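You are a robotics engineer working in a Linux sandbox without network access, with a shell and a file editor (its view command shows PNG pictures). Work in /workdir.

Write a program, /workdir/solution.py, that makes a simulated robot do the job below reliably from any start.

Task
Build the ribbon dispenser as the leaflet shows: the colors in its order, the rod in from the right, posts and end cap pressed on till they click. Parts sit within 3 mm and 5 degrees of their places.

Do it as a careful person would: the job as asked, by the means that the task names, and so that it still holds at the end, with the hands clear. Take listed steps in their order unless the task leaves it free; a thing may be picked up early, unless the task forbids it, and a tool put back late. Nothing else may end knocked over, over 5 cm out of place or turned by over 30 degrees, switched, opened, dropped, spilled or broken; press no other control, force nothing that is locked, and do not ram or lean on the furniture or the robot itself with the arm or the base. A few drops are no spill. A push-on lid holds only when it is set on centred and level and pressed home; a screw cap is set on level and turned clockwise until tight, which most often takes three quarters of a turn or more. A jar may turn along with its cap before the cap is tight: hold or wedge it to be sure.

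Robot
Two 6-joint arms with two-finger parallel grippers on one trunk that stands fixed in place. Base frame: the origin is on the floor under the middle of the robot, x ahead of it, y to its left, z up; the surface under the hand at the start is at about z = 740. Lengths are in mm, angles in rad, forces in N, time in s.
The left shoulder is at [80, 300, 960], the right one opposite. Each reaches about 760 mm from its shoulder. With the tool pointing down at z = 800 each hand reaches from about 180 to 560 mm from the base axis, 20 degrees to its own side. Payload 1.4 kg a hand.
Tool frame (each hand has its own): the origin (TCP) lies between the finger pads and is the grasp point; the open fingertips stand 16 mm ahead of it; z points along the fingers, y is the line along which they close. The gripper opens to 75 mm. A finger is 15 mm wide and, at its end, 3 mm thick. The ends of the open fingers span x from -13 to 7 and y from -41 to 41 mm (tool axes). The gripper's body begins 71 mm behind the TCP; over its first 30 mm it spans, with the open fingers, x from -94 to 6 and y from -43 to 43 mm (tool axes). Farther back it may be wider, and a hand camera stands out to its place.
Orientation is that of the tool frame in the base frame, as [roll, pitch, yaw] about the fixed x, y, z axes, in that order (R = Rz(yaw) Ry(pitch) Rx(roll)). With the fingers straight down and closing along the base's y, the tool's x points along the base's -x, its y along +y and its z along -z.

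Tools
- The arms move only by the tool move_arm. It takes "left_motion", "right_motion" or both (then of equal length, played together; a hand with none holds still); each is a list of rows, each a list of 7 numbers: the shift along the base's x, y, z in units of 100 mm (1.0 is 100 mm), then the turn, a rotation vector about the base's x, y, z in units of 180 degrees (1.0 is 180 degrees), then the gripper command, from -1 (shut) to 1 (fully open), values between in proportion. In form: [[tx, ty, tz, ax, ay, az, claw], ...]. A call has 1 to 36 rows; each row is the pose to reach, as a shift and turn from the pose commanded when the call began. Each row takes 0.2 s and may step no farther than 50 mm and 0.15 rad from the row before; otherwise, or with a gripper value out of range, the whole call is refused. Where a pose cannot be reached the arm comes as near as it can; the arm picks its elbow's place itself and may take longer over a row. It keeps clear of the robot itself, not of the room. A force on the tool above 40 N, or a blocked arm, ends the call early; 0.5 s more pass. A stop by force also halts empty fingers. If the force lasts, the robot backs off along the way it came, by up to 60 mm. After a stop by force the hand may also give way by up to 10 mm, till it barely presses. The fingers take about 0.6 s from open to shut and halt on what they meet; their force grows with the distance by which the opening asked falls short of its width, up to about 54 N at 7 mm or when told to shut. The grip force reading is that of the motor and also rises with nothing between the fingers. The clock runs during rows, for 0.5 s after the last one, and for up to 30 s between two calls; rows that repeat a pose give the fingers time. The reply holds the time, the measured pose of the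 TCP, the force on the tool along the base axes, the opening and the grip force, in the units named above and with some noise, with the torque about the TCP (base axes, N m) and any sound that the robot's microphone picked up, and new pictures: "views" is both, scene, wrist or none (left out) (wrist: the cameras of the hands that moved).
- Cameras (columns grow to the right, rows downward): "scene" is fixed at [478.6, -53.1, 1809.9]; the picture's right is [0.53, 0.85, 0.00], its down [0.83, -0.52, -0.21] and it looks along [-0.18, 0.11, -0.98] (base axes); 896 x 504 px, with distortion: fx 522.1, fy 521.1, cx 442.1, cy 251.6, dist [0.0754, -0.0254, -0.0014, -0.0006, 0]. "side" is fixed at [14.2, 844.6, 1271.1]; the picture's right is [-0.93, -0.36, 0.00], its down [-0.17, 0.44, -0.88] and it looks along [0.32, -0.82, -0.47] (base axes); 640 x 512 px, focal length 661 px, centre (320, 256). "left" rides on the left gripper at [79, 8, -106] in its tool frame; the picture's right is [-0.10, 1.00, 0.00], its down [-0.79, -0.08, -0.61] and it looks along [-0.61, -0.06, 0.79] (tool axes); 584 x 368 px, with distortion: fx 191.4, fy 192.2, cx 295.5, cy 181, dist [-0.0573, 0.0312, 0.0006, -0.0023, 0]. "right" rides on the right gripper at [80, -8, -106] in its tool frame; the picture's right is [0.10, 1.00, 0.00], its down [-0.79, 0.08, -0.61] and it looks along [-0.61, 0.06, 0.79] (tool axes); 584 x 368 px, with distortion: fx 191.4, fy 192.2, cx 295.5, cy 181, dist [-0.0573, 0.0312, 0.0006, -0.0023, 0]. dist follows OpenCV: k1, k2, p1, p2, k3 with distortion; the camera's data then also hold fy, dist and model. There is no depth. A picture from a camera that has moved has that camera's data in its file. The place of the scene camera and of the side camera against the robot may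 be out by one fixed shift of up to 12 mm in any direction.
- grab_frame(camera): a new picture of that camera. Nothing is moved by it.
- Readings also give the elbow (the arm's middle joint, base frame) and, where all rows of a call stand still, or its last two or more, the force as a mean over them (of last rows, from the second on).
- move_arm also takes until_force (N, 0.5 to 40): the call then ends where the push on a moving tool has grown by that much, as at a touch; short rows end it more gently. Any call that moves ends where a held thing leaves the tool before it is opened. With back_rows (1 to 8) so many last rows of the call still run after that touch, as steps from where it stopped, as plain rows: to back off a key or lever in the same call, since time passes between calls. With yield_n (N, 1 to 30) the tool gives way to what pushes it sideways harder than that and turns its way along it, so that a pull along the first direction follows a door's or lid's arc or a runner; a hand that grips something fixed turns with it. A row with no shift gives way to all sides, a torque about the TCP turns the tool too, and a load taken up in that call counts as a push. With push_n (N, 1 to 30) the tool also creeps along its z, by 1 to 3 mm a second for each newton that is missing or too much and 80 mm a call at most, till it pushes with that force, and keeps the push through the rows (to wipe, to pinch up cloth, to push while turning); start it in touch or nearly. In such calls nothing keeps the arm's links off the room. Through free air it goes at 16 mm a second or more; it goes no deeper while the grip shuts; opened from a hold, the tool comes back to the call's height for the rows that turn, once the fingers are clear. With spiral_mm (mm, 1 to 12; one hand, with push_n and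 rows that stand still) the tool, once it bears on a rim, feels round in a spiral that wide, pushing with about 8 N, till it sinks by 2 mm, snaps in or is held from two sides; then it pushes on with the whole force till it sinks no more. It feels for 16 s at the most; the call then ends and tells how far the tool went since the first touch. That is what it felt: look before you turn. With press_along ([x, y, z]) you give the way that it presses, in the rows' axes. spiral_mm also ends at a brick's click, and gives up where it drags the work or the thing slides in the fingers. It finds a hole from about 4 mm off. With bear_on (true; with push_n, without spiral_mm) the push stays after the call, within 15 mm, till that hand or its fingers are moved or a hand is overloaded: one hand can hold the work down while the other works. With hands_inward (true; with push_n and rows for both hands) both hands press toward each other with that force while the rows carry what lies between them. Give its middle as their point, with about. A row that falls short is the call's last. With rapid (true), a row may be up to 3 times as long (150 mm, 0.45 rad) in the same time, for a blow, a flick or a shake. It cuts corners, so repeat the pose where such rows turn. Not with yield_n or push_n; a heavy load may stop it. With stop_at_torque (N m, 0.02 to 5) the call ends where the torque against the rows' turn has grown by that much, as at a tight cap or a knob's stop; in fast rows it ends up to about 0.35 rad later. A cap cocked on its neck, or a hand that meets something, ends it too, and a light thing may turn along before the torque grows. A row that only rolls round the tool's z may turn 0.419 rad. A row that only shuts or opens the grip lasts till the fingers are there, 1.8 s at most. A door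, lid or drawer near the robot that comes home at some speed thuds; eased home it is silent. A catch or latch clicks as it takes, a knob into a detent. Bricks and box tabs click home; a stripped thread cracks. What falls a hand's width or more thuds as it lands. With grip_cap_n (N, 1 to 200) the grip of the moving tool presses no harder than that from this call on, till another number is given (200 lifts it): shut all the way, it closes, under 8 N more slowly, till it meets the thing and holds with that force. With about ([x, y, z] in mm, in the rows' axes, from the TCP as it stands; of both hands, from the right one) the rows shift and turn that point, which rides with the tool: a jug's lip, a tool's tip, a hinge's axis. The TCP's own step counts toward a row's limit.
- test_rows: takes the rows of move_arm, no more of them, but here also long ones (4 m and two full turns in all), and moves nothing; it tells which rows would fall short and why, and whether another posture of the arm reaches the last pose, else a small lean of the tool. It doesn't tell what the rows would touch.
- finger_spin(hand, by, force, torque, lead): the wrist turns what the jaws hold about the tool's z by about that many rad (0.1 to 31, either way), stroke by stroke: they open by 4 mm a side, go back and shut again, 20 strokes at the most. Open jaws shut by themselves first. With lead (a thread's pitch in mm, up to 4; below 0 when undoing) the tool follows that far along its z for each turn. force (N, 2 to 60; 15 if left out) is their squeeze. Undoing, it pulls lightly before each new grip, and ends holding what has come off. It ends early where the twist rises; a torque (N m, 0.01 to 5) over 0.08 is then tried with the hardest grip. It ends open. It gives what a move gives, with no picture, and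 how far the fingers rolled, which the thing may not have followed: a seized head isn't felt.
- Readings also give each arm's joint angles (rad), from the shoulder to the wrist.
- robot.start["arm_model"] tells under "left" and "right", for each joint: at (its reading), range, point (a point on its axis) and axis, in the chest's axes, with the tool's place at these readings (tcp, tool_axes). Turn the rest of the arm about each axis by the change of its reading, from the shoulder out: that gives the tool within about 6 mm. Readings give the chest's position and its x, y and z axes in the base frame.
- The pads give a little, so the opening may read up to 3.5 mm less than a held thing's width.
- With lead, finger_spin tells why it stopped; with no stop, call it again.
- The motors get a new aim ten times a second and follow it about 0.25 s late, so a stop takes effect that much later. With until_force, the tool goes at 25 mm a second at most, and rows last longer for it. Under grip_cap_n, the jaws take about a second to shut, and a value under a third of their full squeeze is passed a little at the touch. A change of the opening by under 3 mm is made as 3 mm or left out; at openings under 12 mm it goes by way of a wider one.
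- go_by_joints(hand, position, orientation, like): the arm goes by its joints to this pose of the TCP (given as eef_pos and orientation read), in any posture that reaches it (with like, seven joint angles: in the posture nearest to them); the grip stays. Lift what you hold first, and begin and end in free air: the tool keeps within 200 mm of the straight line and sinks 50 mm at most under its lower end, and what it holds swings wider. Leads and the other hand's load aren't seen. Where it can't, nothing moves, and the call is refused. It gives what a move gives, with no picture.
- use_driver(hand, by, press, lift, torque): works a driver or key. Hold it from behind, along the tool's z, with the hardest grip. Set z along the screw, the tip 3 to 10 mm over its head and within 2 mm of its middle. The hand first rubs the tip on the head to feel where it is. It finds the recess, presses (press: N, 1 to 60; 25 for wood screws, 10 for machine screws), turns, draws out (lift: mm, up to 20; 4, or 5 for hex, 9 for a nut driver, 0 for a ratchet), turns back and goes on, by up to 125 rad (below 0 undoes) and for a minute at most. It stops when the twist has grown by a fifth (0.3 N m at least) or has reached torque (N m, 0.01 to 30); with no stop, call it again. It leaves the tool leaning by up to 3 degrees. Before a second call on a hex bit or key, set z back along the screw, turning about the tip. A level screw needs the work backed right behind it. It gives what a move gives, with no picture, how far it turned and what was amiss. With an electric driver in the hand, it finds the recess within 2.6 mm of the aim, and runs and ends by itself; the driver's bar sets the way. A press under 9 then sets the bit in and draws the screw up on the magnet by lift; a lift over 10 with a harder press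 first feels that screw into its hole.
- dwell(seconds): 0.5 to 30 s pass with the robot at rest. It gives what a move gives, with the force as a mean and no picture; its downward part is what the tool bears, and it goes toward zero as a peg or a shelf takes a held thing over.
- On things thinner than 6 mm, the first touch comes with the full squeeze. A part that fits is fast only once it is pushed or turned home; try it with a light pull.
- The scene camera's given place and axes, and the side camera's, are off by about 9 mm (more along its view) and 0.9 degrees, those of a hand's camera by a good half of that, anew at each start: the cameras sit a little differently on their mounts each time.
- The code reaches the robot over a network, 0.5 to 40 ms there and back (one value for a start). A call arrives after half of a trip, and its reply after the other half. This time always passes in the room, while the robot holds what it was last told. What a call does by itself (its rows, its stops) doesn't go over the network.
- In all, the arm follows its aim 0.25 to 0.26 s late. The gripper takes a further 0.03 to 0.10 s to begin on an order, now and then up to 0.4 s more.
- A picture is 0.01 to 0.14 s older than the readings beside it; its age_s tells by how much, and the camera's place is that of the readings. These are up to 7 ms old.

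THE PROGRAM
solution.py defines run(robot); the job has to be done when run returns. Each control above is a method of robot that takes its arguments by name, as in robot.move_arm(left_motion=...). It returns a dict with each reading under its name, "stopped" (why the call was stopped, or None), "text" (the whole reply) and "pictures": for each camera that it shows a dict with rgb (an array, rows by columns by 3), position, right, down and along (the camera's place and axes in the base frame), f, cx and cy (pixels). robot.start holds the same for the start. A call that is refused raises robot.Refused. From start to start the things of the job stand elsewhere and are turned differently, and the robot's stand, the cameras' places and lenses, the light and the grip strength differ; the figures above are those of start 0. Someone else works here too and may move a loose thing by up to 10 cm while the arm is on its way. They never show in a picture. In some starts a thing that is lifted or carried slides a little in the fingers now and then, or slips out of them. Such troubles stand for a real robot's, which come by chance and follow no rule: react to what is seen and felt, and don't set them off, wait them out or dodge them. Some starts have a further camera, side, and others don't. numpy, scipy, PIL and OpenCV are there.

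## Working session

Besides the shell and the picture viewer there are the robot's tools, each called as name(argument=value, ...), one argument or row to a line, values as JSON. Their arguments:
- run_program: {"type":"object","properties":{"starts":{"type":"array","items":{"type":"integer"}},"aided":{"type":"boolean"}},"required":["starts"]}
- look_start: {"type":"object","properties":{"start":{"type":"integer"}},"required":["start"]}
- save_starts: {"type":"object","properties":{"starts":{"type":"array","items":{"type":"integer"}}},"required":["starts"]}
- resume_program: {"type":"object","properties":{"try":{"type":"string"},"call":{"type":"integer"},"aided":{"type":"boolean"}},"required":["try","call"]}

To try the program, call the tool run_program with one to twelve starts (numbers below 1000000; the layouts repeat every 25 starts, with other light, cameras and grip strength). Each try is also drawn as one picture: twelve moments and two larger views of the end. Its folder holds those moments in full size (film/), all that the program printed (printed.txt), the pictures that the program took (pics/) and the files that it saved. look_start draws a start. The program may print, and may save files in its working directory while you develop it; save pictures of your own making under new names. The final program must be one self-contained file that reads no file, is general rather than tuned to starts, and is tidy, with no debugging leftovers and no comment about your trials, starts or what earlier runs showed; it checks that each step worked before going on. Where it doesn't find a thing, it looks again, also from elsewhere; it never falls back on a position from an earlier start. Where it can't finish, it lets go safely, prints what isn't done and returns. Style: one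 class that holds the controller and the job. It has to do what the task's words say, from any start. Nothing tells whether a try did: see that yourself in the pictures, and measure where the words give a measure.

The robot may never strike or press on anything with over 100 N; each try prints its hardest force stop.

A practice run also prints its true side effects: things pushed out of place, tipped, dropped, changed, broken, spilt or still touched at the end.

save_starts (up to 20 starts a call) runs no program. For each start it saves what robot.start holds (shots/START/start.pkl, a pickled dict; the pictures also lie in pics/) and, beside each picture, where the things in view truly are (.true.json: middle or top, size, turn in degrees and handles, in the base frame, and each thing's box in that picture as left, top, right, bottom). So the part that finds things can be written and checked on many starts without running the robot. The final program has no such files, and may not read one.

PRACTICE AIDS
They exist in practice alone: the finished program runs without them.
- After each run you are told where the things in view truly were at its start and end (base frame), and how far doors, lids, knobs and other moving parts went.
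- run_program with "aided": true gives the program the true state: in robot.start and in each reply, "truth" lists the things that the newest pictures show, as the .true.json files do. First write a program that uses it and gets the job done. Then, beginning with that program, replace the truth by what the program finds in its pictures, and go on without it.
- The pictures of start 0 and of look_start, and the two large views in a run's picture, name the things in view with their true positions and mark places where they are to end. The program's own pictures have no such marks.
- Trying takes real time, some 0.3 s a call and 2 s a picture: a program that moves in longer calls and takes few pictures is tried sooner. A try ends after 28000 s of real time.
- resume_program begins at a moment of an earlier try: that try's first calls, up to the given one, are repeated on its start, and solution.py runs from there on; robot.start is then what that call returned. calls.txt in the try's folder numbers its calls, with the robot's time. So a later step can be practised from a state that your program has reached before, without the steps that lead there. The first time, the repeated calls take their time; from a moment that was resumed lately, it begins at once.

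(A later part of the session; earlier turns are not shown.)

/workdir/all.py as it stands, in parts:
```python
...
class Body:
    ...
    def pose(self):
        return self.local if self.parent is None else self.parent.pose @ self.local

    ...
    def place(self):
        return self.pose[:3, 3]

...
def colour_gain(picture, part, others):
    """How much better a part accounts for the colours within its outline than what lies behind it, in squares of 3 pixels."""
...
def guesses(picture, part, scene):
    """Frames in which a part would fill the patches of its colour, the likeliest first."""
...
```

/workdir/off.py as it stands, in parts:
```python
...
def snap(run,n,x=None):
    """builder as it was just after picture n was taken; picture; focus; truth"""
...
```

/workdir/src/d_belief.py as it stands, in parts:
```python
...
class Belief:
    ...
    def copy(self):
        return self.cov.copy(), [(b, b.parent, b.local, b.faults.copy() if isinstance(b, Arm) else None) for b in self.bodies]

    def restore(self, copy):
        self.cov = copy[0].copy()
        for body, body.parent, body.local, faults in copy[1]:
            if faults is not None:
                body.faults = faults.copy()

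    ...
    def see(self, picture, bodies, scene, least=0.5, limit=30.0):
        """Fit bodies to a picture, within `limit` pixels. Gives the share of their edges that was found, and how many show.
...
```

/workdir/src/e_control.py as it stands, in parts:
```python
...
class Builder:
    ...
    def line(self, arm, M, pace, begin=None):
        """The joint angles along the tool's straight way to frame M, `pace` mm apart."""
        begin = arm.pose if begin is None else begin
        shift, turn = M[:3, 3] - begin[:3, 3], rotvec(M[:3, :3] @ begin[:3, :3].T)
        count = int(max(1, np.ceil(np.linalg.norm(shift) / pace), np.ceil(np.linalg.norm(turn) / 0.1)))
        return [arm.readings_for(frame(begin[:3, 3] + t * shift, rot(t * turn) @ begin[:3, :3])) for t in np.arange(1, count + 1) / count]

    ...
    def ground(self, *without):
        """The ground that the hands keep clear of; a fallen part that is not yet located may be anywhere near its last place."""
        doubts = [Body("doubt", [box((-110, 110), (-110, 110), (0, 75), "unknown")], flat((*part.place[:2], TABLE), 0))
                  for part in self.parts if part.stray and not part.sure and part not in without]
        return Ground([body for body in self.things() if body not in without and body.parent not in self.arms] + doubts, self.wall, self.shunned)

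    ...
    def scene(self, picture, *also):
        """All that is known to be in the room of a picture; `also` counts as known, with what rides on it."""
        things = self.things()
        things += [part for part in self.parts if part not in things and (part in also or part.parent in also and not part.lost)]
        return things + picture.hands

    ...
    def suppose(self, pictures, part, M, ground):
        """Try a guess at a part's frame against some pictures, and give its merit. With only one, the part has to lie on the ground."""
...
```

```bash
cd /workdir && cat src/c_wparts.py src/d_ground.py
```

```text
# ---------------------------------------------------------------- the parts

def turned(axis, degrees):
    return frame(R=rot(axis * degrees * DEG))


def grips(point, across, width, depths, angles=range(0, 360, 10), demerit=0.0, way=-EZ):
    """Ways to hold a part between pads that close along `across`: the tool's frame, the width held and a demerit.

    `point` lies that deep between the fingers, which come along `way` and turn about `across` by the angles.
    """
    down = frame(point, np.c_[np.cross(across, way), across, way])
    return [(down @ turned(EY, angle) @ frame((0, 0, -depth)), width, demerit + 0.25 * k)
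            for k, depth in enumerate(depths) for angle in angles]


class Part(Body):
    """A loose thing: how it can lie, which turns leave it looking the same, and how it can be held.

    Let go at up to `rock` degrees from a stance, it falls into that stance. One that is `stray` has fallen and may lie anyhow.
    """

    def __init__(self, name, solids, stances=(np.eye(4),), axis=None, flips=(), holds=(), rock=0):
        super().__init__(name, solids)
        self.axis, self.lost, self.sure, self.stray, self.doubted = axis, True, False, False, np.zeros(3)
        self.level = len(stances) == 1 and axis is None
        points = np.concatenate([np.linspace(*edge, 2 + int(np.linalg.norm(edge[1] - edge[0]) / 8)) for s in solids for edge in s.ends])
        self.points = points[np.unique(np.round(points / 3), axis=0, return_index=True)[1]]
        self.stances = [self.grounded(M) for M in stances]
        self.flips = [np.eye(4)] + [turned(flip, 180) for flip in flips]
        spins = [np.eye(4)] if axis is None else [turned(axis, angle) for angle in range(0, 360, 10)]
        self.turns = np.array([flip @ spin for flip in self.flips for spin in spins])
        self.grips, self.widths, self.demerits = (np.array([hold[k] for hold in holds]) for k in range(3))
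        if holds:
            apart = np.arccos(np.clip(self.grips[:, :3, 2] @ self.grips[:, :3, 2].T, -1, 1)) / DEG
            alike = (self.demerits[:, None] == self.demerits) & (apart < rock + 1)
            self.askew = np.where(alike, 0.6 * (apart / 10) ** 2, np.inf)

    def grounded(self, M):
        """A frame, shifted up or down until the part's lowest point is at height zero."""
        return shifted(M, -EZ * min(apply(M, solid.points)[:, 2].min() for solid in self.solids))

    def bearings(self, stance):
        """The turns about the vertical that make a difference to a stance."""
        up = stance[2, :3]
        if self.axis is not None and abs(up @ self.axis) > 0.99:
            return np.zeros(1)
        return np.arange(0, 180 if any(up @ flip[:3, :3] @ up > 0.99 for flip in self.flips[1:]) else 360, 30) * DEG

    def nearest(self, goal, M):
        """Of the frames in which the part looks as in `goal`, the one that is nearest to M."""
        options = [goal @ flip for flip in self.flips]
        if self.axis is not None:
            options = [frame(G[:3, 3], turn_onto(M[:3, :3] @ self.axis, G[:3, :3] @ self.axis) @ M[:3, :3]) for G in options]
        return max(options, key=lambda G: np.sum(G[:3, :3] * M[:3, :3]))

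    def play(self, shift, turn, pivot=None):
        """The motions of so many mm and degrees in the frame `pivot`, or in the room's axes; a round part has no roll."""
        motions = adjoint(inv(self.pose) @ (frame(self.place) if pivot is None else pivot)) * sigma(shift, turn)
        if self.axis is not None:
            motions[3:] -= np.outer(self.axis, self.axis @ motions[3:])
        return motions


UPRIGHT, SLANTS = np.eye(4), range(-60, 61, 10)


def base():
    """The base is held with a fingertip in each of two slots."""
    return Part("base", base_shape(), holds=[hold for x in BAY_X for across in (EX, -EX) for hold in
                                             grips((x, SLOT_Y, BASE_TOP - 3), across, 35, [12], range(-30, 41, 10))])


def divider():
    holds = grips((0, 0, 11), EX, 6, [10], SLANTS) + grips((0, 0, 6), EY, 70, [11, 13.5, 14.8], demerit=2)
    for side in (-1, 1):
        holds += grips((0, 0, 0), side * EZ, 62, [11, 13.5, 14.8], SLANTS, 2.1, EX)
        for offset in (-19, 19):
            holds += grips((0, offset, 0), side * EZ, 62, [13.5, 14.8], range(-45, 46, 15), 2.7, EX)
        holds += grips((0, 0, -18), EY, 70, [13.5, 14.8], range(-45, 46, 15), 2.8, side * EX)
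    for way in (EY, -EY, EZ, -EZ):
        holds += grips(way * (10 - np.array(DIVIDER_HALF)), EX, 6, [10], SLANTS, 3, way)
    return Part("divider", divider_shape(), [UPRIGHT, turned(EY, 90)], None, [EZ], holds)


def spool(colour):
    return Part(colour + " spool", spool_shape(colour), [UPRIGHT, turned(EY, 90)], EX, [EZ],
                grips((0, 0, 21), EX, 30, [10.5], SLANTS) + grips((0, 0, 0), EY, 56, [7, 11], demerit=2)
                + grips((0, 0, 26), EX, 30, [14], range(-30, 31, 10), 12), 10)


def rod():
    return Part("rod", rod_shape(), [turned(EY, -2.4)], EX, (), [hold for across in (EY, -EY) for hold in grips(
        (99, 0, 0), across, 22, [9, 11, 12.5], SLANTS) + grips((25, 0, 0), across, 6, [10, 12], SLANTS, 1)])


def cap():
    return Part("end cap", cap_shape(), [UPRIGHT, turned(EY, 90), turned(EY, -90)], EX, (),
                grips((0, 0, 0), EY, 22, [8, 10, 11.5, 13]) + grips((0, 0, 0), EX, 22, [10], [0], 2) + grips((0, 0, 0), -EX, 22, [10], [0], 2), 20)


def post():
    holds = grips((0, 0, -5), EY, 16, [8, 10, 12])
    for side in (-1, 1):
        holds += grips((0, 0, -11), EY, 16, [11.5], range(-40, 41, 10), 1.2, side * EX) + grips((0, 0, 1), EY, 16, [11.5], range(-40, 41, 10), 1.3, side * EX)
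        holds += grips((0, 0, 0), side * EZ, 30, [9, 11], [0], 2, EX)
    return Part("post", post_shape(), [UPRIGHT, turned(EY, 90)], EZ, (), holds, 20)


def bar():
    holds = grips((0, 0, 0), EY, 18, [8, 11, 13], SLANTS) + grips((30, 0, 0), EY, 18, [11, 13], SLANTS, 1.5)
    return Part("bar", bar_shape(), [UPRIGHT, turned(EX, 90)], None, [EX, EY, EZ], holds + grips((0, 0, 0), EZ, 9, [11], SLANTS, 2.1, EY))


class Seat:
    """Where a part belongs, in the base's axes, and by how many mm and degrees it can `rattle` there.

    It goes in along `way`, `lift` mm higher than it rests, and enters a hole at each of the `gates`, so many mm from home.
    It is let go `drop` mm from home, or pressed on if it `clicks`.
    """

    def __init__(self, name, parts, place, rattle, way, gates, lift=0.0, drop=0.0, clicks=False, arms=("left", "right")):
        self.name, self.parts, self.local, self.rattle, self.way, self.gates = name, parts, frame(place), rattle, way, gates
        self.lift, self.drop, self.clicks, self.arms = lift, drop, clicks, arms
        self.search, self.halt = (0.6, 4) if way[2] else (1.3, 7)
        self.part, self.clicked = None, False

    def before(self, left, aside=0):
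        """The part's frame on its way in, `left` mm from home."""
        return shifted(self.local, aside + self.lift * EZ - left * self.way)


# ---------------------------------------------------------------- room for the hands

TIGHT, FAIR, WIDE = 0, 1, 2


@functools.cache
def hand_points(width, opening):
    """Points on all that a hand sweeps as it closes from `opening` to `width`, and which of them are fingertip."""
    profile, points = np.array(FINGER[::-1]), []
    for z in (15.5, 12, 8, 4, 0, -5, -11, -18, -25, -32, -39, -45, -56, -70):
        x0, x1, inner, outer = (np.interp(z, profile[:, 0], column) for column in profile.T[1:])
        pitch = 5 if z > -12 else 12
        points += [grid(spaced(x0, x1, pitch), side * spaced(width / 2 + inner, opening / 2 + outer, pitch + 2), [z]) for side in (-1, 1)]
    points += [grid(spaced(-94, 6, 14), spaced(-48, 48, 14), [-62]), grid((-94, 6), spaced(-48, 48, 14), (-80, -100)),
               grid((-76, -44, -12), (-32, 0, 32), (-130, -160, -190)), grid((77, 97), (-18, 0, 18), (-127, -107)),
               grid(spaced(0, 70, 12), (-8, 8), [-112])]
    points = np.concatenate(points)
    return points, points[:, 2] > -12


class Ground:
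    """The height of everything as seen from above, on a grid of 1 mm, widened by several margins and, last, narrowed.

    A wall stands on the right, at y = `wall`. The tool frames in `shunned` have led to mishaps.
    """

    CORNER, SIZE, WIDENED = np.array([-100, -850]), (1150, 1700), (0, 2, 6, 14)
    # Per kind of margin, for the rest of a hand and for its fingertips: the map to use and the height to keep above it.
    MAP = np.array([(2, 1), (3, 2), (3, 3)])
    ABOVE = np.array([(4.0, 1.0), (10.0, 2.0), (16.0, 16.0)])

    def __init__(self, bodies, wall, shunned):
        self.wall, self.shunned = wall, shunned
        height = np.full(self.SIZE, TABLE, np.float32)
        for P in sorted((apply(body.pose, solid.points) for body in bodies for solid in body.solids), key=lambda P: P[:, 2].max()):
            hull = cv2.convexHull(np.round(8 * (P[:, :2] - self.CORNER)[:, ::-1]).astype(np.int32))
            cv2.fillConvexPoly(height, hull, float(P[:, 2].max()), shift=3)
        self.maps = np.stack([cv2.dilate(height, np.ones((2 * r + 1,) * 2)) for r in self.WIDENED] + [cv2.erode(height, np.ones((5, 5)))])

    def under(self, frames, points, maps):
        """For points that ride on each of some frames: their heights, and the ground's."""
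        P = apply_all(frames, points)
        i, j = (np.clip(P[..., k] - self.CORNER[k] + 0.5, 0, self.SIZE[k] - 1).astype(np.int32) for k in (0, 1))
        return P[..., 2], self.maps[maps, i, j]

    def clearance(self, frames, points, tips, margin):
        """How far each frame could sink with that margin kept."""
        own, ground = self.under(frames, points, self.MAP[margin, tips.astype(int)])
        return (own - ground - self.ABOVE[margin, tips.astype(int)]).min(1)

    def costs(self, arm, frames, width, opening, push=None, steep=1.5):
        """How awkward it is to come down to each of the tool frames, and to push that way; infinite where it cannot be done."""
        cost = np.full(len(frames), np.inf)
        clear = np.minimum(frames[:, 1, 3] + 40, frames[:, 1, 3] - frames[:, 1, :3] @ TOOL_FROM_WRIST) > self.wall + 160
        which = np.flatnonzero(clear & (frames[:, 2, 2] < -0.45) & (np.abs(frames[:, 2, 1]) < 0.55))
        room = np.minimum(arm.room(frames[which]), arm.room(shifted(frames[which], 45 * EZ)) + 0.03)
        which, room = which[room > 0.05], room[room > 0.05]
        if len(which):
            M, hand = frames[which], hand_points(width, opening)
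            strain = steep * (np.arccos(np.minimum(-M[:, 2, 2], 1)) / (45 * DEG)) ** 2
            if push is not None:
                strain = (np.linalg.norm(np.cross(M[:, :3, :3] @ TOOL_FROM_WRIST, push), axis=1) / (45 if push[2] else 90)) ** 2
            strain += sum(2 * np.exp(-np.sum(((M - bad) / (0.7, 0.7, 0.7, 30)) ** 2, (1, 2))) for bad in self.shunned)
            tight = self.clearance(M, *hand, TIGHT)
            squeeze = np.clip(-self.clearance(M, *hand, FAIR) / 4, 0, 1) + np.clip(1 - tight / 1.5, 0, 1)
            cost[which] = np.where(tight > 0, 0.12 / room + strain + 5 * M[:, 2, 1] ** 2 + squeeze, np.inf)
        return cost

    def holds(self, arm, part, poses, spare, push=None):
        """Per grip: the least cost of holding a part at all of the poses with `spare` mm of opening, and the turn that gives it."""
        cost = np.zeros((len(part.turns), len(part.grips)))
        for width in np.unique(part.widths):
            group = part.widths == width
            tools = (part.turns[:, None] @ part.grips[group]).reshape(-1, 4, 4)
            for pose in poses:
                cost[:, group] += self.costs(arm, pose @ tools, width, min(width + spare, 75), push).reshape(len(part.turns), -1) / len(poses)
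        return cost.min(0), cost.argmin(0)

    def landing(self, part, way):
        """The frame in which a part, about as it is, first touches the ground as it comes along a direction."""
        M = part.pose
        for stance in part.stances:
            up = M[:3, :3].T @ EZ
            ups = part.turns[:, :3, :3] @ stance[2, :3]
            if part.axis is not None:
                ups = np.array([(u @ part.axis) * part.axis + np.linalg.norm(np.cross(u, part.axis)) * unit(up - (up @ part.axis) * part.axis)
                                for u in ups])
            if np.max(ups @ up) > np.cos(9 * DEG):
                M = frame(M[:3, 3], turn_onto(M[:3, :3] @ ups[np.argmax(ups @ up)], EZ) @ M[:3, :3])
        frames = np.array([shifted(M, t * way) for t in np.arange(-25, 40, 0.25)])
        own, ground = self.under(frames, part.points, -1)
        return frames[np.argmax((own - ground).min(1) < 0.2)]

    def rests(self, part, frames):
        """Those of a part's frames at floor level in which it can be left on the table or a board, clear of other things; raised onto it."""
        low, high = (self.under(frames, part.points, k)[1] for k in (0, 3))
        level = (high.max(1) - low.min(1) < 1) & (low.min(1) < TABLE + BOARD_TOP + 2)
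        return shifted(frames[level], low[level].max(1)[:, None] * EZ)

    def space(self, spots):
        """How far the spots are from anything that stands on the table."""
        distance = cv2.distanceTransform((self.maps[0] < TABLE + 2).astype(np.uint8), cv2.DIST_L2, 5)
        return distance[tuple((spots - self.CORNER).astype(int).T)]
```

```bash
cd /workdir && rm -f tmp/a.png && python3 - <<'E'
import cv2
a=cv2.imread('runs/022_start34/v001.jpg');b=cv2.imread('runs/022_start34/v007.jpg');print(a.shape,b.shape)
import numpy as np
a=a[200:900,400:1400]; b=cv2.resize(b,(1000,630))
cv2.imwrite('tmp/a.png',np.vstack([a,b]))
E
```

```text
(1008, 1792, 3) (736, 1168, 3)
```

View /workdir/tmp/a.png

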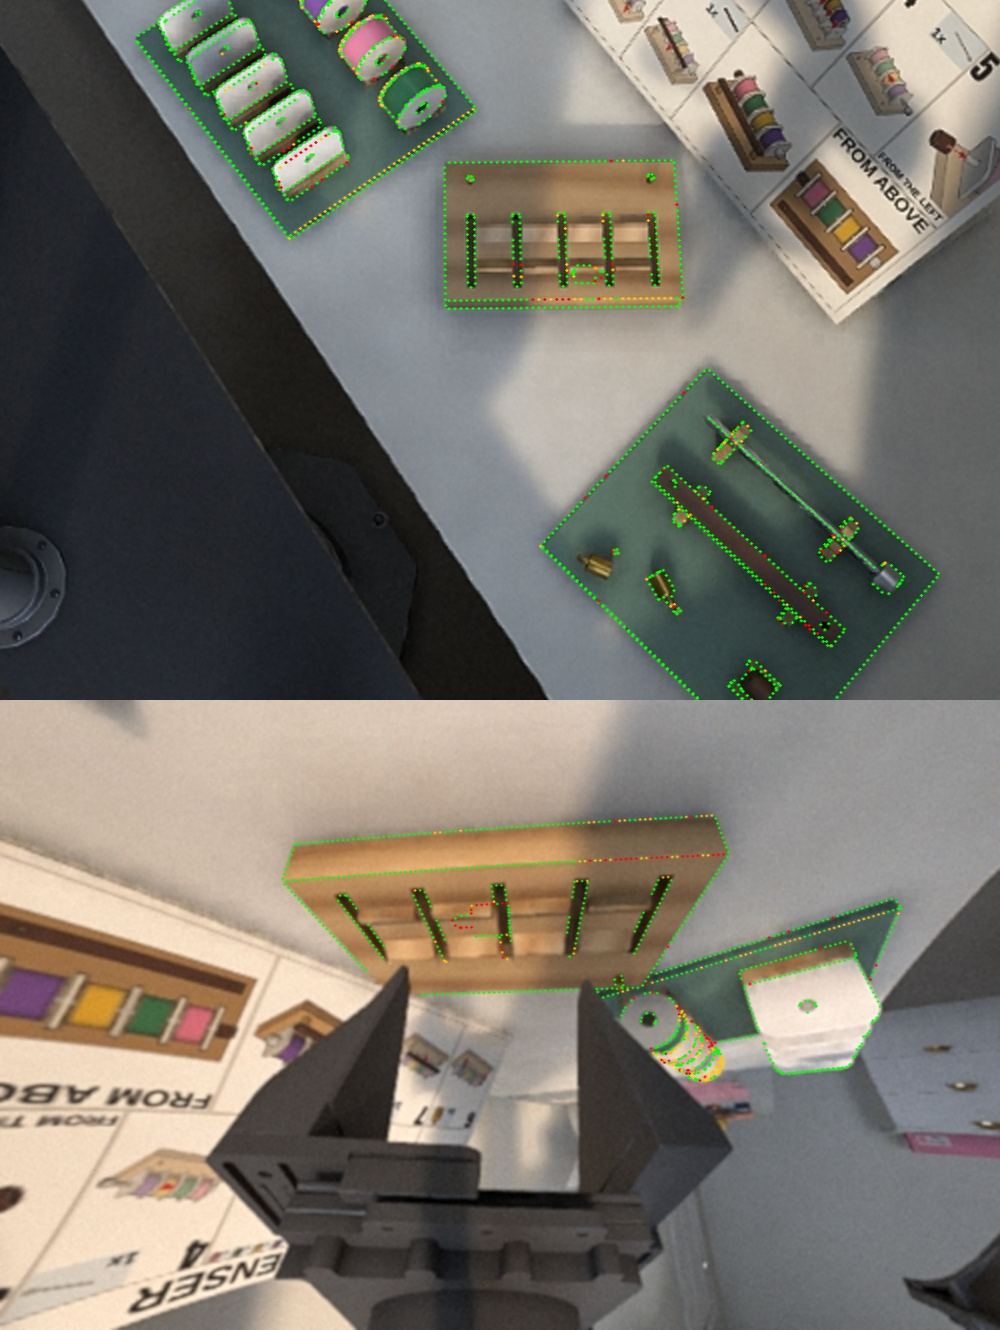

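```bash
cd /workdir && cat src/c_wfind.py; cat off.py | head -60
```

```text
# ---------------------------------------------------------------- finding things by their colour

def tints(picture, scene):
    """A picture's log colours against those of the table in it."""
    if picture.tint is not None:
        return picture.tint
    logs = np.log(cv2.GaussianBlur(picture.rgb, (0, 0), 0.7) + 6) @ TO_TINT.T.astype(np.float32)
    uv = grid(*(np.arange(4, n - 4, 9) for n in picture.size)).astype(int)
    rays, depth, owner, _, _ = picture.trace(uv, scene)
    x, y, _ = (picture.camera.place + rays * np.minimum(depth, 1e4)[:, None]).T
    bare = (owner < 0) & (x > 250) & (x < 800) & (np.abs(y) < 560)
    sample = logs[uv[:, 1], uv[:, 0]][bare if bare.sum() > 20 else slice(None)][:1500]
    kin = np.exp(-0.5 * np.sum(((sample[:, None] - sample) / (0.25, 0.035, 0.035)) ** 2, 2))
    kin = kin[np.argmax(kin.sum(1) * np.exp(sample[:, 0]))]
    picture.tint = logs - kin @ sample / kin.sum()
    return picture.tint


def unlikeness(tint, material, upward=0.7):
    """The squared distance of colours from that of a material, in spreads that allow for shade and cast."""
    mean, spread = expected_tint(np.atleast_1d(material), np.atleast_1d(upward))
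    return np.sum(((tint - mean) / np.hypot(spread, (0.3, 0.035, 0.04))) ** 2, -1)


def colour_gain(picture, part, others):
    """How much better a part accounts for the colours within its outline than what lies behind it, in squares of 3 pixels."""
    uv = picture.project(apply(part.pose, part.points))
    pitch = max(np.sqrt(np.prod(np.ptp(uv, axis=0)) / 1200), 1.0)
    uv = grid(*(np.arange(low, high + 1, pitch) for low, high in zip(uv.min(0), uv.max(0))))
    uv = uv[picture.inside(uv)]
    if not len(uv):
        return 0.0
    tint = picture.read(uv[None], tints(picture, others))[0]
    _, far, _, *behind = picture.trace(uv, others)
    _, near, owner, *own = picture.trace(uv, [part])
    gain = np.minimum(unlikeness(tint, *behind), 10) - np.minimum(unlikeness(tint, *own), 10)
    return gain[(owner == 0) & (near < far)].sum() / 10 * (pitch / 3) ** 2


def coloured(picture, material, scene):
    """The pixels of a material's colour that the scene does not account for."""
    tint = tints(picture, scene)
    misfit = unlikeness(tint, material)
    v, u = np.nonzero(misfit < 7)
    *_, behind, upward = picture.trace(np.c_[u, v], scene)
    mask = np.zeros(misfit.shape, np.uint8)
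    mask[v, u] = (misfit[v, u] < unlikeness(tint[v, u], behind, upward) - 2) & (behind != MATERIAL["hand"])
    return cv2.morphologyEx(mask, cv2.MORPH_OPEN, np.ones((2, 2)))


def outlined(picture, scene):
    """The pixels on edges where the scene has a plain face."""
    light = cv2.GaussianBlur(tints(picture, scene)[..., 0], (0, 0), 0.7)
    slope = np.stack(np.gradient(light)[::-1], -1)
    v, u = np.nonzero(np.linalg.norm([slope, slope - cv2.GaussianBlur(slope, (0, 0), 4)], axis=-1).min(0) > 0.018)
    sides = [np.array(picture.trace(np.c_[u, v] + s * unit(slope[v, u]), scene)[2:]) for s in (-4, 0, 4)]
    mask = np.zeros(light.shape, np.uint8)
    mask[v, u] = np.all(np.ptp(sides, axis=0) < 0.1, 0) & (sides[1][1] < MATERIAL["hand"]) & (sides[1][2] > 0.9)
    return cv2.morphologyEx(mask, cv2.MORPH_OPEN, np.ones((2, 2)))


def patches(picture, material, scene):
    """Patches in which a thing of some material may lie: each one's rays and the height under it."""
    masks = [(coloured(picture, material, scene), 3)]
    if material in (MATERIAL["white"], MATERIAL["steel"]):
        masks.append((outlined(picture, scene), 7))
    for mask, bridge in masks:
        v, u = np.nonzero(mask)
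        rays, depth, *_ = picture.trace(np.c_[u, v], scene)
        x, y, z = (picture.camera.place + rays * np.minimum(depth, 1e4)[:, None]).T
        mask[v, u] = (x > 150) & (x < 950) & (np.abs(y) < 780)
        count, labels = cv2.connectedComponents(cv2.dilate(mask, np.ones((bridge, bridge))))
        label = (labels * mask)[v, u]
        for k in 1 + np.flatnonzero(np.bincount(label, minlength=count)[1:] > 9):
            yield rays[label == k], np.percentile(z[label == k], 30)


def guesses(picture, part, scene):
    """Frames in which a part would fill the patches of its colour, the likeliest first."""
    outline = np.concatenate([s.points for s in part.solids if s.material == part.solids[0].material])
    start, found = picture.camera.place, []
    for rays, floor in patches(picture, part.solids[0].material, scene):
        for stance in part.stances:
            level = floor + np.mean(apply(stance, outline)[:, 2])
            spots = (start + rays * (level - start[2]) / rays[:, 2:])[:, :2]
            middle, _, angle = cv2.minAreaRect(spots.astype(np.float32))
            for yaw in angle * DEG + part.bearings(stance):
                M = flat((*middle, floor), yaw)
                sight = apply(M @ stance, outline) - start
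                shape = (start + sight * (level - start[2]) / sight[:, 2:])[:, :2] @ M[:2, :2]
                size = np.ptp(shape, axis=0)
                low, high = np.percentile(spots @ M[:2, :2], (0.3, 99.7), 0) - (shape.min(0), shape.max(0))
                if np.all((high - low > -0.65 * size) & (high - low < 1.2 * size + 10)):
                    ways = [(a, b) if abs(b - a) > 10 + 0.05 * s else ((a + b) / 2,) for a, b, s in zip(low, high, size)]
                    found += [(np.sum(np.abs(high - low) / (size + 10)), M @ frame((*d, 0)) @ stance) for d in grid(*ways)]
    return [M for _, M in sorted(found, key=lambda guess: guess[0])]


def ribbon_order(picture, scene, places):
    """The ribbon colour at each of four sets of points, or None where the picture leaves a doubt."""
    uv = picture.project(places)
    tint = picture.read(uv, tints(picture, scene))[..., 1:]
    hues = TINT[[MATERIAL[colour] for colour in RIBBONS], 1:]
    strength = np.minimum(np.linalg.norm(tint, axis=-1) / 0.3, 1) * picture.inside(uv)
    votes = np.mean(strength[..., None] * np.exp(8 * (unit(tint) @ unit(hues).T - 1)), 1)
    ranked = sorted((votes[range(4), order].sum(), order) for order in itertools.permutations(range(4)))
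    return [RIBBONS[k] for k in ranked[-1][1]] if ranked[-1][0] - ranked[-2][0] > 0.25 else None


def find_leaflet(picture):
    """The frame in which the leaflet's print matches a picture best, and how well (0 to 1)."""
    best, score = np.array([650.0, 30.0, -np.pi / 2]), 0.0
    scale = picture.focal[0] / np.linalg.norm(picture.camera.place - (*best[:2], TABLE))
    light = np.log(picture.rgb.min(2) + 20)
    dark = np.minimum(cv2.morphologyEx(light, cv2.MORPH_BLACKHAT, np.ones((int(75 * scale) | 1,) * 2)), 0.8)
    dark = np.maximum(dark - cv2.morphologyEx(dark, cv2.MORPH_OPEN, np.ones((int(25 * scale) | 1,) * 2)) / 2, 0)
    for pitch, steps in ((16.0, (15, 22, 6)), (10.0, (3, 3, 3)), (6.0, (3, 3, 3))):
        u, v = grid(spaced(-200, 200, pitch * 1.3), spaced(15, 290, pitch * 1.3)).T
        ink = sum(shade * np.clip(0.5 + np.minimum(u - a, b - u) / pitch, 0, 1) * np.clip(0.5 + np.minimum(v - c, d - v) / pitch, 0, 1)
                  for a, b, c, d, shade in SHEET_PRINT)
        step = np.array([pitch, pitch, pitch / 160]) * (pitch / 16)
        trials = best + grid(*(np.arange(-n, n + 1) for n in steps)) * step
        turned = np.exp(1j * trials[:, 2:]) * (on_sheet(u, v)[:, :2] @ (1, 1j)) + trials[:, :2] @ [[1], [1j]]
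        points = np.stack(np.broadcast_arrays(turned.real, turned.imag, TABLE + on_sheet(u, v)[:, 2]), -1)
        uv = picture.project(points)
        seen, shade = picture.inside(uv), picture.read(uv, cv2.GaussianBlur(dark, (0, 0), 0.4 * pitch * scale))
        count = seen.sum(1, keepdims=True) + 1
        a, b = (seen * (w - np.sum(w * seen, 1, keepdims=True) / count) for w in (ink, shade))
        match = np.sum(a * b, 1) / np.sqrt((np.sum(a * a, 1) + 0.5) * (np.sum(b * b, 1) + 0.5)) * seen.mean(1) ** 0.2
        best, score = trials[match.argmax()], match.max()
    return flat((*best[:2], TABLE), best[2]), score
"""offline: load a state pickle with the current code"""
import sys,types,pickle,os,glob,time
code=''.join(open(f).read() for f in sorted(glob.glob('/workdir/src/*.py')))
m=types.ModuleType('<run_path>');exec(compile(code,'all.py','exec'),m.__dict__);sys.modules['<run_path>']=m
open('/workdir/all.py','w').write(code)
globals().update({k:v for k,v in m.__dict__.items() if not k.startswith('__')})
np.set_printoptions(precision=2,suppress=True,linewidth=170)
def nm(o):
    return '<%d %d %d|yaw %d lean %d side %d>'%(*o[:3,3],np.arctan2(-o[0,1],o[1,1])/DEG,np.arctan2(-o[2,0],-o[2,2])/DEG,np.arcsin(np.clip(o[2,1],-1,1))/DEG)
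_x=open('/workdir/xlib.py').read();exec(_x[_x.index('def refresh'):_x.index('def run(')])
def load(path):
    x=Builder.__new__(Builder);d,n=pickle.load(open(path,'rb'));x.__dict__.update(d)
    refresh(x)
    old=[s.part for s in x.seats];x.order and x.lay_out()
    for s,p in zip(x.seats,old): s.part=p
    return x
import json
def pic(path,camera=None,hands=()):
    d=json.load(open(path+'.json'));d['rgb']=cv2.imread(path+'.png')[...,::-1];return Picture(d,camera,hands)
def nominal_mount(run,arm):
    """camera pose in the read tool frame"""
    import glob
    d=pickle.load(open('/workdir/shots/%d/start.pkl'%int(run.split('start')[1]),'rb'))
    T=frame(d[arm.name+'_eef_pos'],Rotation.from_euler('xyz',d[arm.name+'_orientation']).as_matrix())
    return inv(T)@Picture(d['pictures'][arm.name]).pose
def pose_arm(x,run,arm,p):
    x.belief.moved(arm,joints(arm.side,p.pose@inv(nominal_mount(run,arm))))
def d6(d): return np.r_[d[:3],d[3:]/DEG]
def overlay(x,pic,out,k=2,bodies=None):
    sc=x.scene(pic);E=Edges(pic,bodies or [b for b in sc if b.state is not None and b not in x.arms and b is not x.leaflet],sc);E.search(3)
    im=cv2.resize(pic.rgb[...,::-1].astype(np.uint8),None,fx=k,fy=k,interpolation=cv2.INTER_CUBIC)
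    o,s=E.match(np.zeros(len(E.pixel)),1.0)
    for p,ss in zip(E.pixel,s):
        q=(p+.5)*k-.5
        cv2.circle(im,tuple(np.round(q*16).astype(int)),14,(0,255,0) if ss>.5 else (0,200,255) if ss>.15 else (0,0,255),-1,cv2.LINE_AA,4)
    cv2.imwrite(out,im)
class Fake:
    def __init__(s,n): s.start=pickle.load(open('/workdir/shots/%d/start.pkl'%n,'rb'))
def snap(run,n,x=None):
    """builder as it was just after picture n was taken; picture; focus; truth"""
    f=open(f'/workdir/runs/{run}/snap{n:03d}.pkl','rb');L,cam,d,truth,_=pickle.load(f)
    try: focus=pickle.load(f)
    except EOFError: focus=[]
    if x is None:
        r=Fake(int(run.split('start')[1])%25)
        if 'side' not in [b[0] for b in L['bodies']]: r.start['pictures'].pop('side',None)
        else: r.start['pictures'].setdefault('side',r.start['pictures']['scene'])
        x=Builder(r)
    B=x.belief
    if len(L['bodies'])>len(B.bodies): B.put(x.leaflet,np.eye(4))
    B.cov=L['cov'].copy()
    for b,(name,state,par,local,v) in zip(B.bodies,L['bodies']):
        assert b.name==name,(b.name,name);b.parent=None if par is None else B.bodies[par];b.local=local;b.__dict__.update({k:(w.copy() if isinstance(w,np.ndarray) else w) for k,w in v.items()})
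    for a,h in zip(x.arms,L['held']): a.held=None if h is None else x.parts[h];a.set_width(a.width)
    x.order,x.edge,x.wall=L['order'],L['edge'],L['wall']
    if L['seated']:
        x.lay_out()
        for s,k in zip(x.seats,L['seated']): s.part=None if k is None else x.parts[k]
    d=dict(d);d['rgb']=cv2.imdecode(d['rgb'],1);c=(x.cameras|{a.name:a.camera for a in x.arms})[cam]
    return x,Picture(d,c,x.hands),[x.parts[k] for k in focus],truth
```

```bash
cd /workdir && cat > t32.py <<'E'
from off import *
x,p,f,tr=snap('022_start34',2)
x1,p1,_,_=snap('022_start34',1)
p1.camera=x.cameras['scene'];p1.hands=x1.hands
x.posts[1].lost=True
part=x.posts[1]
g=x.ground(part);before=x.belief.copy()
for M in guesses(p1,part,[b for b in x.scene(p1) if part not in b.line()])[:40]:
    m=x.suppose([p1],part,M,g)
    print(M[:3,3].round(),M[:3,2].round(2),'->',part.place.round(),part.pose[:3,2].round(2),round(m,1), round(colour_gain(p1,part,[b for b in x.scene(p1) if b is not part]),1),[round(v,2) for v in x.belief.see(p1,[part],x.scene(p1,part),2)])
    x.belief.restore(before)
E
python3 t32.py; grep -n "def rod_board_shape" -A22 src/b_shapes.py; grep -n "def post_shape" -A10 src/b_shapes.py; grep -n "TINT\|MATERIAL" -A0 src/b_shapes.py | head
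```

```text
[557. -32. 774.] [-0.31 -0.95  0.  ] -> [557. -32. 774.] [-0.31 -0.95  0.  ] 0.0 3.9 [np.float64(0.26), np.float64(12.85)]
[558. -30. 774.] [0.31 0.95 0.  ] -> [558. -30. 774.] [0.31 0.95 0.  ] 0.0 3.5 [np.float64(0.34), np.float64(11.04)]
[476. -25. 774.] [ 0.74 -0.67  0.  ] -> [471. -25. 778.] [ 0.82 -0.57  0.  ] 10.1 3.7 [np.float64(0.82), np.float64(9.92)]
[445. 406. 796.] [ 0.6 -0.8  0. ] -> [445. 406. 796.] [ 0.6 -0.8  0. ] 0.0 2.3 [0.0, np.float64(2.73)]
[556. -30. 774.] [ 0.21 -0.98  0.  ] -> [556. -30. 774.] [ 0.21 -0.98  0.  ] 0.0 3.2 [np.float64(0.42), np.float64(9.9)]
[476. -24. 774.] [-0.74  0.67  0.  ] -> [474. -26. 780.] [-0.66  0.75 -0.  ] 7.8 3.5 [np.float64(0.71), np.float64(9.56)]
[444. 408. 796.] [-0.6  0.8  0. ] -> [438. 401. 811.] [-0.68  0.74 -0.  ] 4.6 0.5 [np.float64(0.66), np.float64(13.07)]
[556. -29. 774.] [-0.21  0.98  0.  ] -> [556. -29. 774.] [-0.21  0.98  0.  ] 0.0 3.6 [np.float64(0.44), np.float64(8.83)]
[ 329. -240.  756.] [-0.61  0.79  0.  ] -> [ 328. -236.  756.] [-0.54  0.84 -0.  ] 21.6 13.0 [np.float64(0.86), np.float64(16.09)]
[ 329. -240.  756.] [ 0.61 -0.79  0.  ] -> [ 333. -243.  756.] [ 0.63 -0.78  0.  ] 12.8 11.2 [np.float64(0.61), np.float64(16.52)]
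[ 487. -224.  756.] [-0.99 -0.16  0.  ] -> [ 487. -224.  756.] [-0.99 -0.16  0.  ] 0.0 1.4 [np.float64(0.18), np.float64(6.48)]
[ 489. -224.  756.] [0.99 0.16 0.  ] -> [ 481. -223.  773.] [0.99 0.17 0.  ] 0.0 2.2 [np.float64(0.28), np.float64(13.99)]
[ 332. -240.  756.] [-0.13  0.99  0.  ] -> [ 329. -237.  756.] [-0.55  0.84  0.  ] 26.0 13.0 [np.float64(0.81), np.float64(16.09)]
[ 332. -240.  756.] [ 0.13 -0.99  0.  ] -> [ 332. -244.  756.] [ 0.43 -0.9   0.  ] 14.9 11.4 [np.float64(0.6), np.float64(16.54)]
[441. 405. 796.] [ 0.92 -0.39  0.  ] -> [441. 405. 796.] [ 0.92 -0.39  0.  ] 0.0 -0.2 [0.0, np.float64(3.34)]
[441. 405. 796.] [-0.92  0.39  0.  ] -> [441. 405. 796.] [-0.92  0.39  0.  ] 0.0 1.7 [0.0, np.float64(2.86)]
[403. 420. 757.] [-0.47  0.88  0.  ] -> [403. 420. 757.] [-0.47  0.88  0.  ] 0.0 -1.9 [0.0, np.float64(0.0)]
[409. 409. 757.] [-0.47  0.88  0.  ] -> [409. 409. 757.] [-0.47  0.88  0.  ] 0.0 1.0 [0.0, np.float64(4.84)]
[410. 406. 757.] [ 0.47 -0.88  0.  ] -> [410. 406. 757.] [ 0.47 -0.88  0.  ] 0.0 0.2 [0.0, np.float64(4.03)]
[404. 418. 757.] [ 0.47 -0.88  0.  ] -> [404. 418. 757.] [ 0.47 -0.88  0.  ] 0.0 -4.0 [0.0, np.float64(0.0)]
[ 330. -242.  756.] [ 0.92 -0.38  0.  ] -> [ 333. -243.  756.] [ 0.75 -0.66  0.  ] 0.0 11.1 [np.float64(0.56), np.float64(15.72)]
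[412. 420. 757.] [0.53 0.85 0.  ] -> [412. 420. 757.] [0.53 0.85 0.  ] 0.0 0.2 [0.0, np.float64(3.42)]
[406. 409. 757.] [0.53 0.85 0.  ] -> [403. 391. 777.] [0.55 0.83 0.  ] 0.0 -2.9 [np.float64(0.4), np.float64(7.71)]
[ 330. -242.  756.] [-0.92  0.38  0.  ] -> [ 328. -237.  756.] [-0.55  0.83 -0.  ] 22.8 12.9 [np.float64(0.85), np.float64(16.09)]
[475. -25. 774.] [-0.31  0.95  0.  ] -> [477. -27. 776.] [-0.46  0.89  0.  ] 5.8 2.9 [np.float64(0.65), np.float64(10.72)]
[403. 405. 757.] [-0.53 -0.85  0.  ] -> [403. 405. 757.] [-0.53 -0.85  0.  ] 0.0 -2.4 [0.0, np.float64(3.24)]
[410. 416. 757.] [-0.53 -0.85  0.  ] -> [410. 416. 757.] [-0.53 -0.85  0.  ] 0.0 1.0 [0.0, np.float64(3.28)]
[441. 406. 796.] [-0.12  0.99  0.  ] -> [437. 399. 811.] [-0.09  1.   -0.  ] 0.0 -0.7 [np.float64(0.62), np.float64(13.17)]
[475. -26. 774.] [ 0.31 -0.95  0.  ] -> [471. -27. 782.] [ 0.19 -0.98 -0.  ] 8.8 4.7 [np.float64(0.66), np.float64(9.54)]
[441. 401. 796.] [ 0.12 -0.99  0.  ] -> [438. 392. 811.] [ 0.1  -0.99 -0.  ] 2.4 -0.5 [np.float64(0.66), np.float64(11.48)]
[ 487. -228.  756.] [-0.93  0.36  0.  ] -> [ 487. -228.  756.] [-0.93  0.36  0.  ] 0.0 1.1 [np.float64(0.17), np.float64(6.68)]
[527.   4. 781.] [0. 0. 1.] -> [527.   1. 790.] [-0. -0.  1.] 0.0 -0.4 [np.float64(0.57), np.float64(6.27)]
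[515.  -2. 781.] [0. 0. 1.] -> [514.  -4. 790.] [-0. -0.  1.] 3.0 0.1 [np.float64(0.6), np.float64(6.72)]
[ 488. -228.  756.] [ 0.93 -0.36  0.  ] -> [ 488. -228.  756.] [ 0.93 -0.36  0.  ] 0.0 1.7 [np.float64(0.22), np.float64(6.64)]
[423. 322. 756.] [-0.71  0.71  0.  ] -> [423. 322. 756.] [-0.71  0.71  0.  ] 0.0 -0.2 [0.0, np.float64(4.32)]
[436. 308. 756.] [-0.71  0.71  0.  ] -> [436. 308. 756.] [-0.71  0.71  0.  ] 0.0 0.4 [0.0, np.float64(2.99)]
[437. 307. 756.] [ 0.71 -0.71  0.  ] -> [437. 307. 756.] [ 0.71 -0.71  0.  ] 0.0 0.5 [0.0, np.float64(2.27)]
[424. 321. 756.] [ 0.71 -0.71  0.  ] -> [424. 321. 756.] [ 0.71 -0.71  0.  ] 0.0 -0.8 [np.float64(0.13), np.float64(6.36)]
[480. -29. 781.] [0. 0. 1.] -> [479. -28. 790.] [-0.  0.  1.] 5.4 2.5 [np.float64(0.63), np.float64(8.03)]
[471. -21. 781.] [0. 0. 1.] -> [472. -23. 789.] [ 0. -0.  1.] 0.0 4.0 [np.float64(0.55), np.float64(7.45)]
164:def rod_board_shape():
165-    solids = [plate()]
166-    solids += [box(about(x, 10.0), about(BAR_REST[1], 40.0), (BOARD_TOP, 16), "holder", 0.5) for x in (-60, 60)]
167-    for x in (-70, 50):
168-        solids.append(box(about(x, 10.0), about(ROD_REST[1], 40.0), (BOARD_TOP, 20), "holder", 0.5))
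169-        solids += [box(about(x, 10.0), about(ROD_REST[1] + s * 7.8, 8.8), (20, 25), "holder", 0.5) for s in (-1, 1)]
170-    solids += [box(about(CAP_REST[0], 30.0), about(STUD_Y + s * 12.0, 6.0), (BOARD_TOP, 12), "holder", 0.5) for s in (-1, 1)]
171-    solids += [lathe([(BOARD_TOP, 2.3), (16, 2.3)], "holder", (x, STUD_Y, 0), trust=0.5, sides=12) for x in STUD_X]
172-    return solids
173-
174-
175-def on_sheet(u, v):
176-    """The point of the leaning leaflet that lies u to the right of its middle and v up from its foot."""
177-    return np.stack(np.broadcast_arrays(u, v * np.cos(SHEET_LEAN), v * np.sin(SHEET_LEAN)), -1)
178-
179-
180-def leaflet_shape():
181-    marks = np.linspace(-3, SHEET_HEIGHT + 10, 13)
182-    return [Solid([on_sheet(u, v) + (0, y, 0) for u, v, y in grid((-SHEET_HALF - 5, SHEET_HALF + 5), band, (0, 5))], "unknown", 0.0)
183-            for band in zip(marks, marks[1:])]
184-
185-
186-def trunk_shape():
141:def post_shape():
142-    return [lathe([(-POST_HALF, POST_R), (POST_SHOULDER, POST_R)], "brass"),
143-            lathe([(POST_SHOULDER, 3.0), (POST_HALF - 4, 3.0), (POST_HALF, 1.2)], "brass", sides=12),
144-            lathe([(-POST_HALF - 0.05, 4.3), (0, 4.3)], "bore", trust=0.3, sides=12)]
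145-
146-
147-def bar_shape():
148-    x, y, z = BAR_HALF
149-    return [box((-x, x), (-y, y), (-z, z), "walnut")] + [
150-        lathe([(-z - 0.05, 3.5), (z + 0.05, 3.5)], "bore", (u, 0, 0), trust=0.5, sides=12) for u in PEG_X]
151-
6:MATERIALS = {
--
25:MATERIAL = {name: i for i, name in enumerate(MATERIALS)}
26:TINT = np.array([m[:3] for m in MATERIALS.values()])
27:TINT_SPREAD = np.array([(m[3], m[4], m[4]) for m in MATERIALS.values()])
28:TO_TINT = np.array([[0, 1, 0], [1, -1, 0], [0, -1, 1]], float)
--
50:        self.material, self.trust = MATERIAL[material], trust
```

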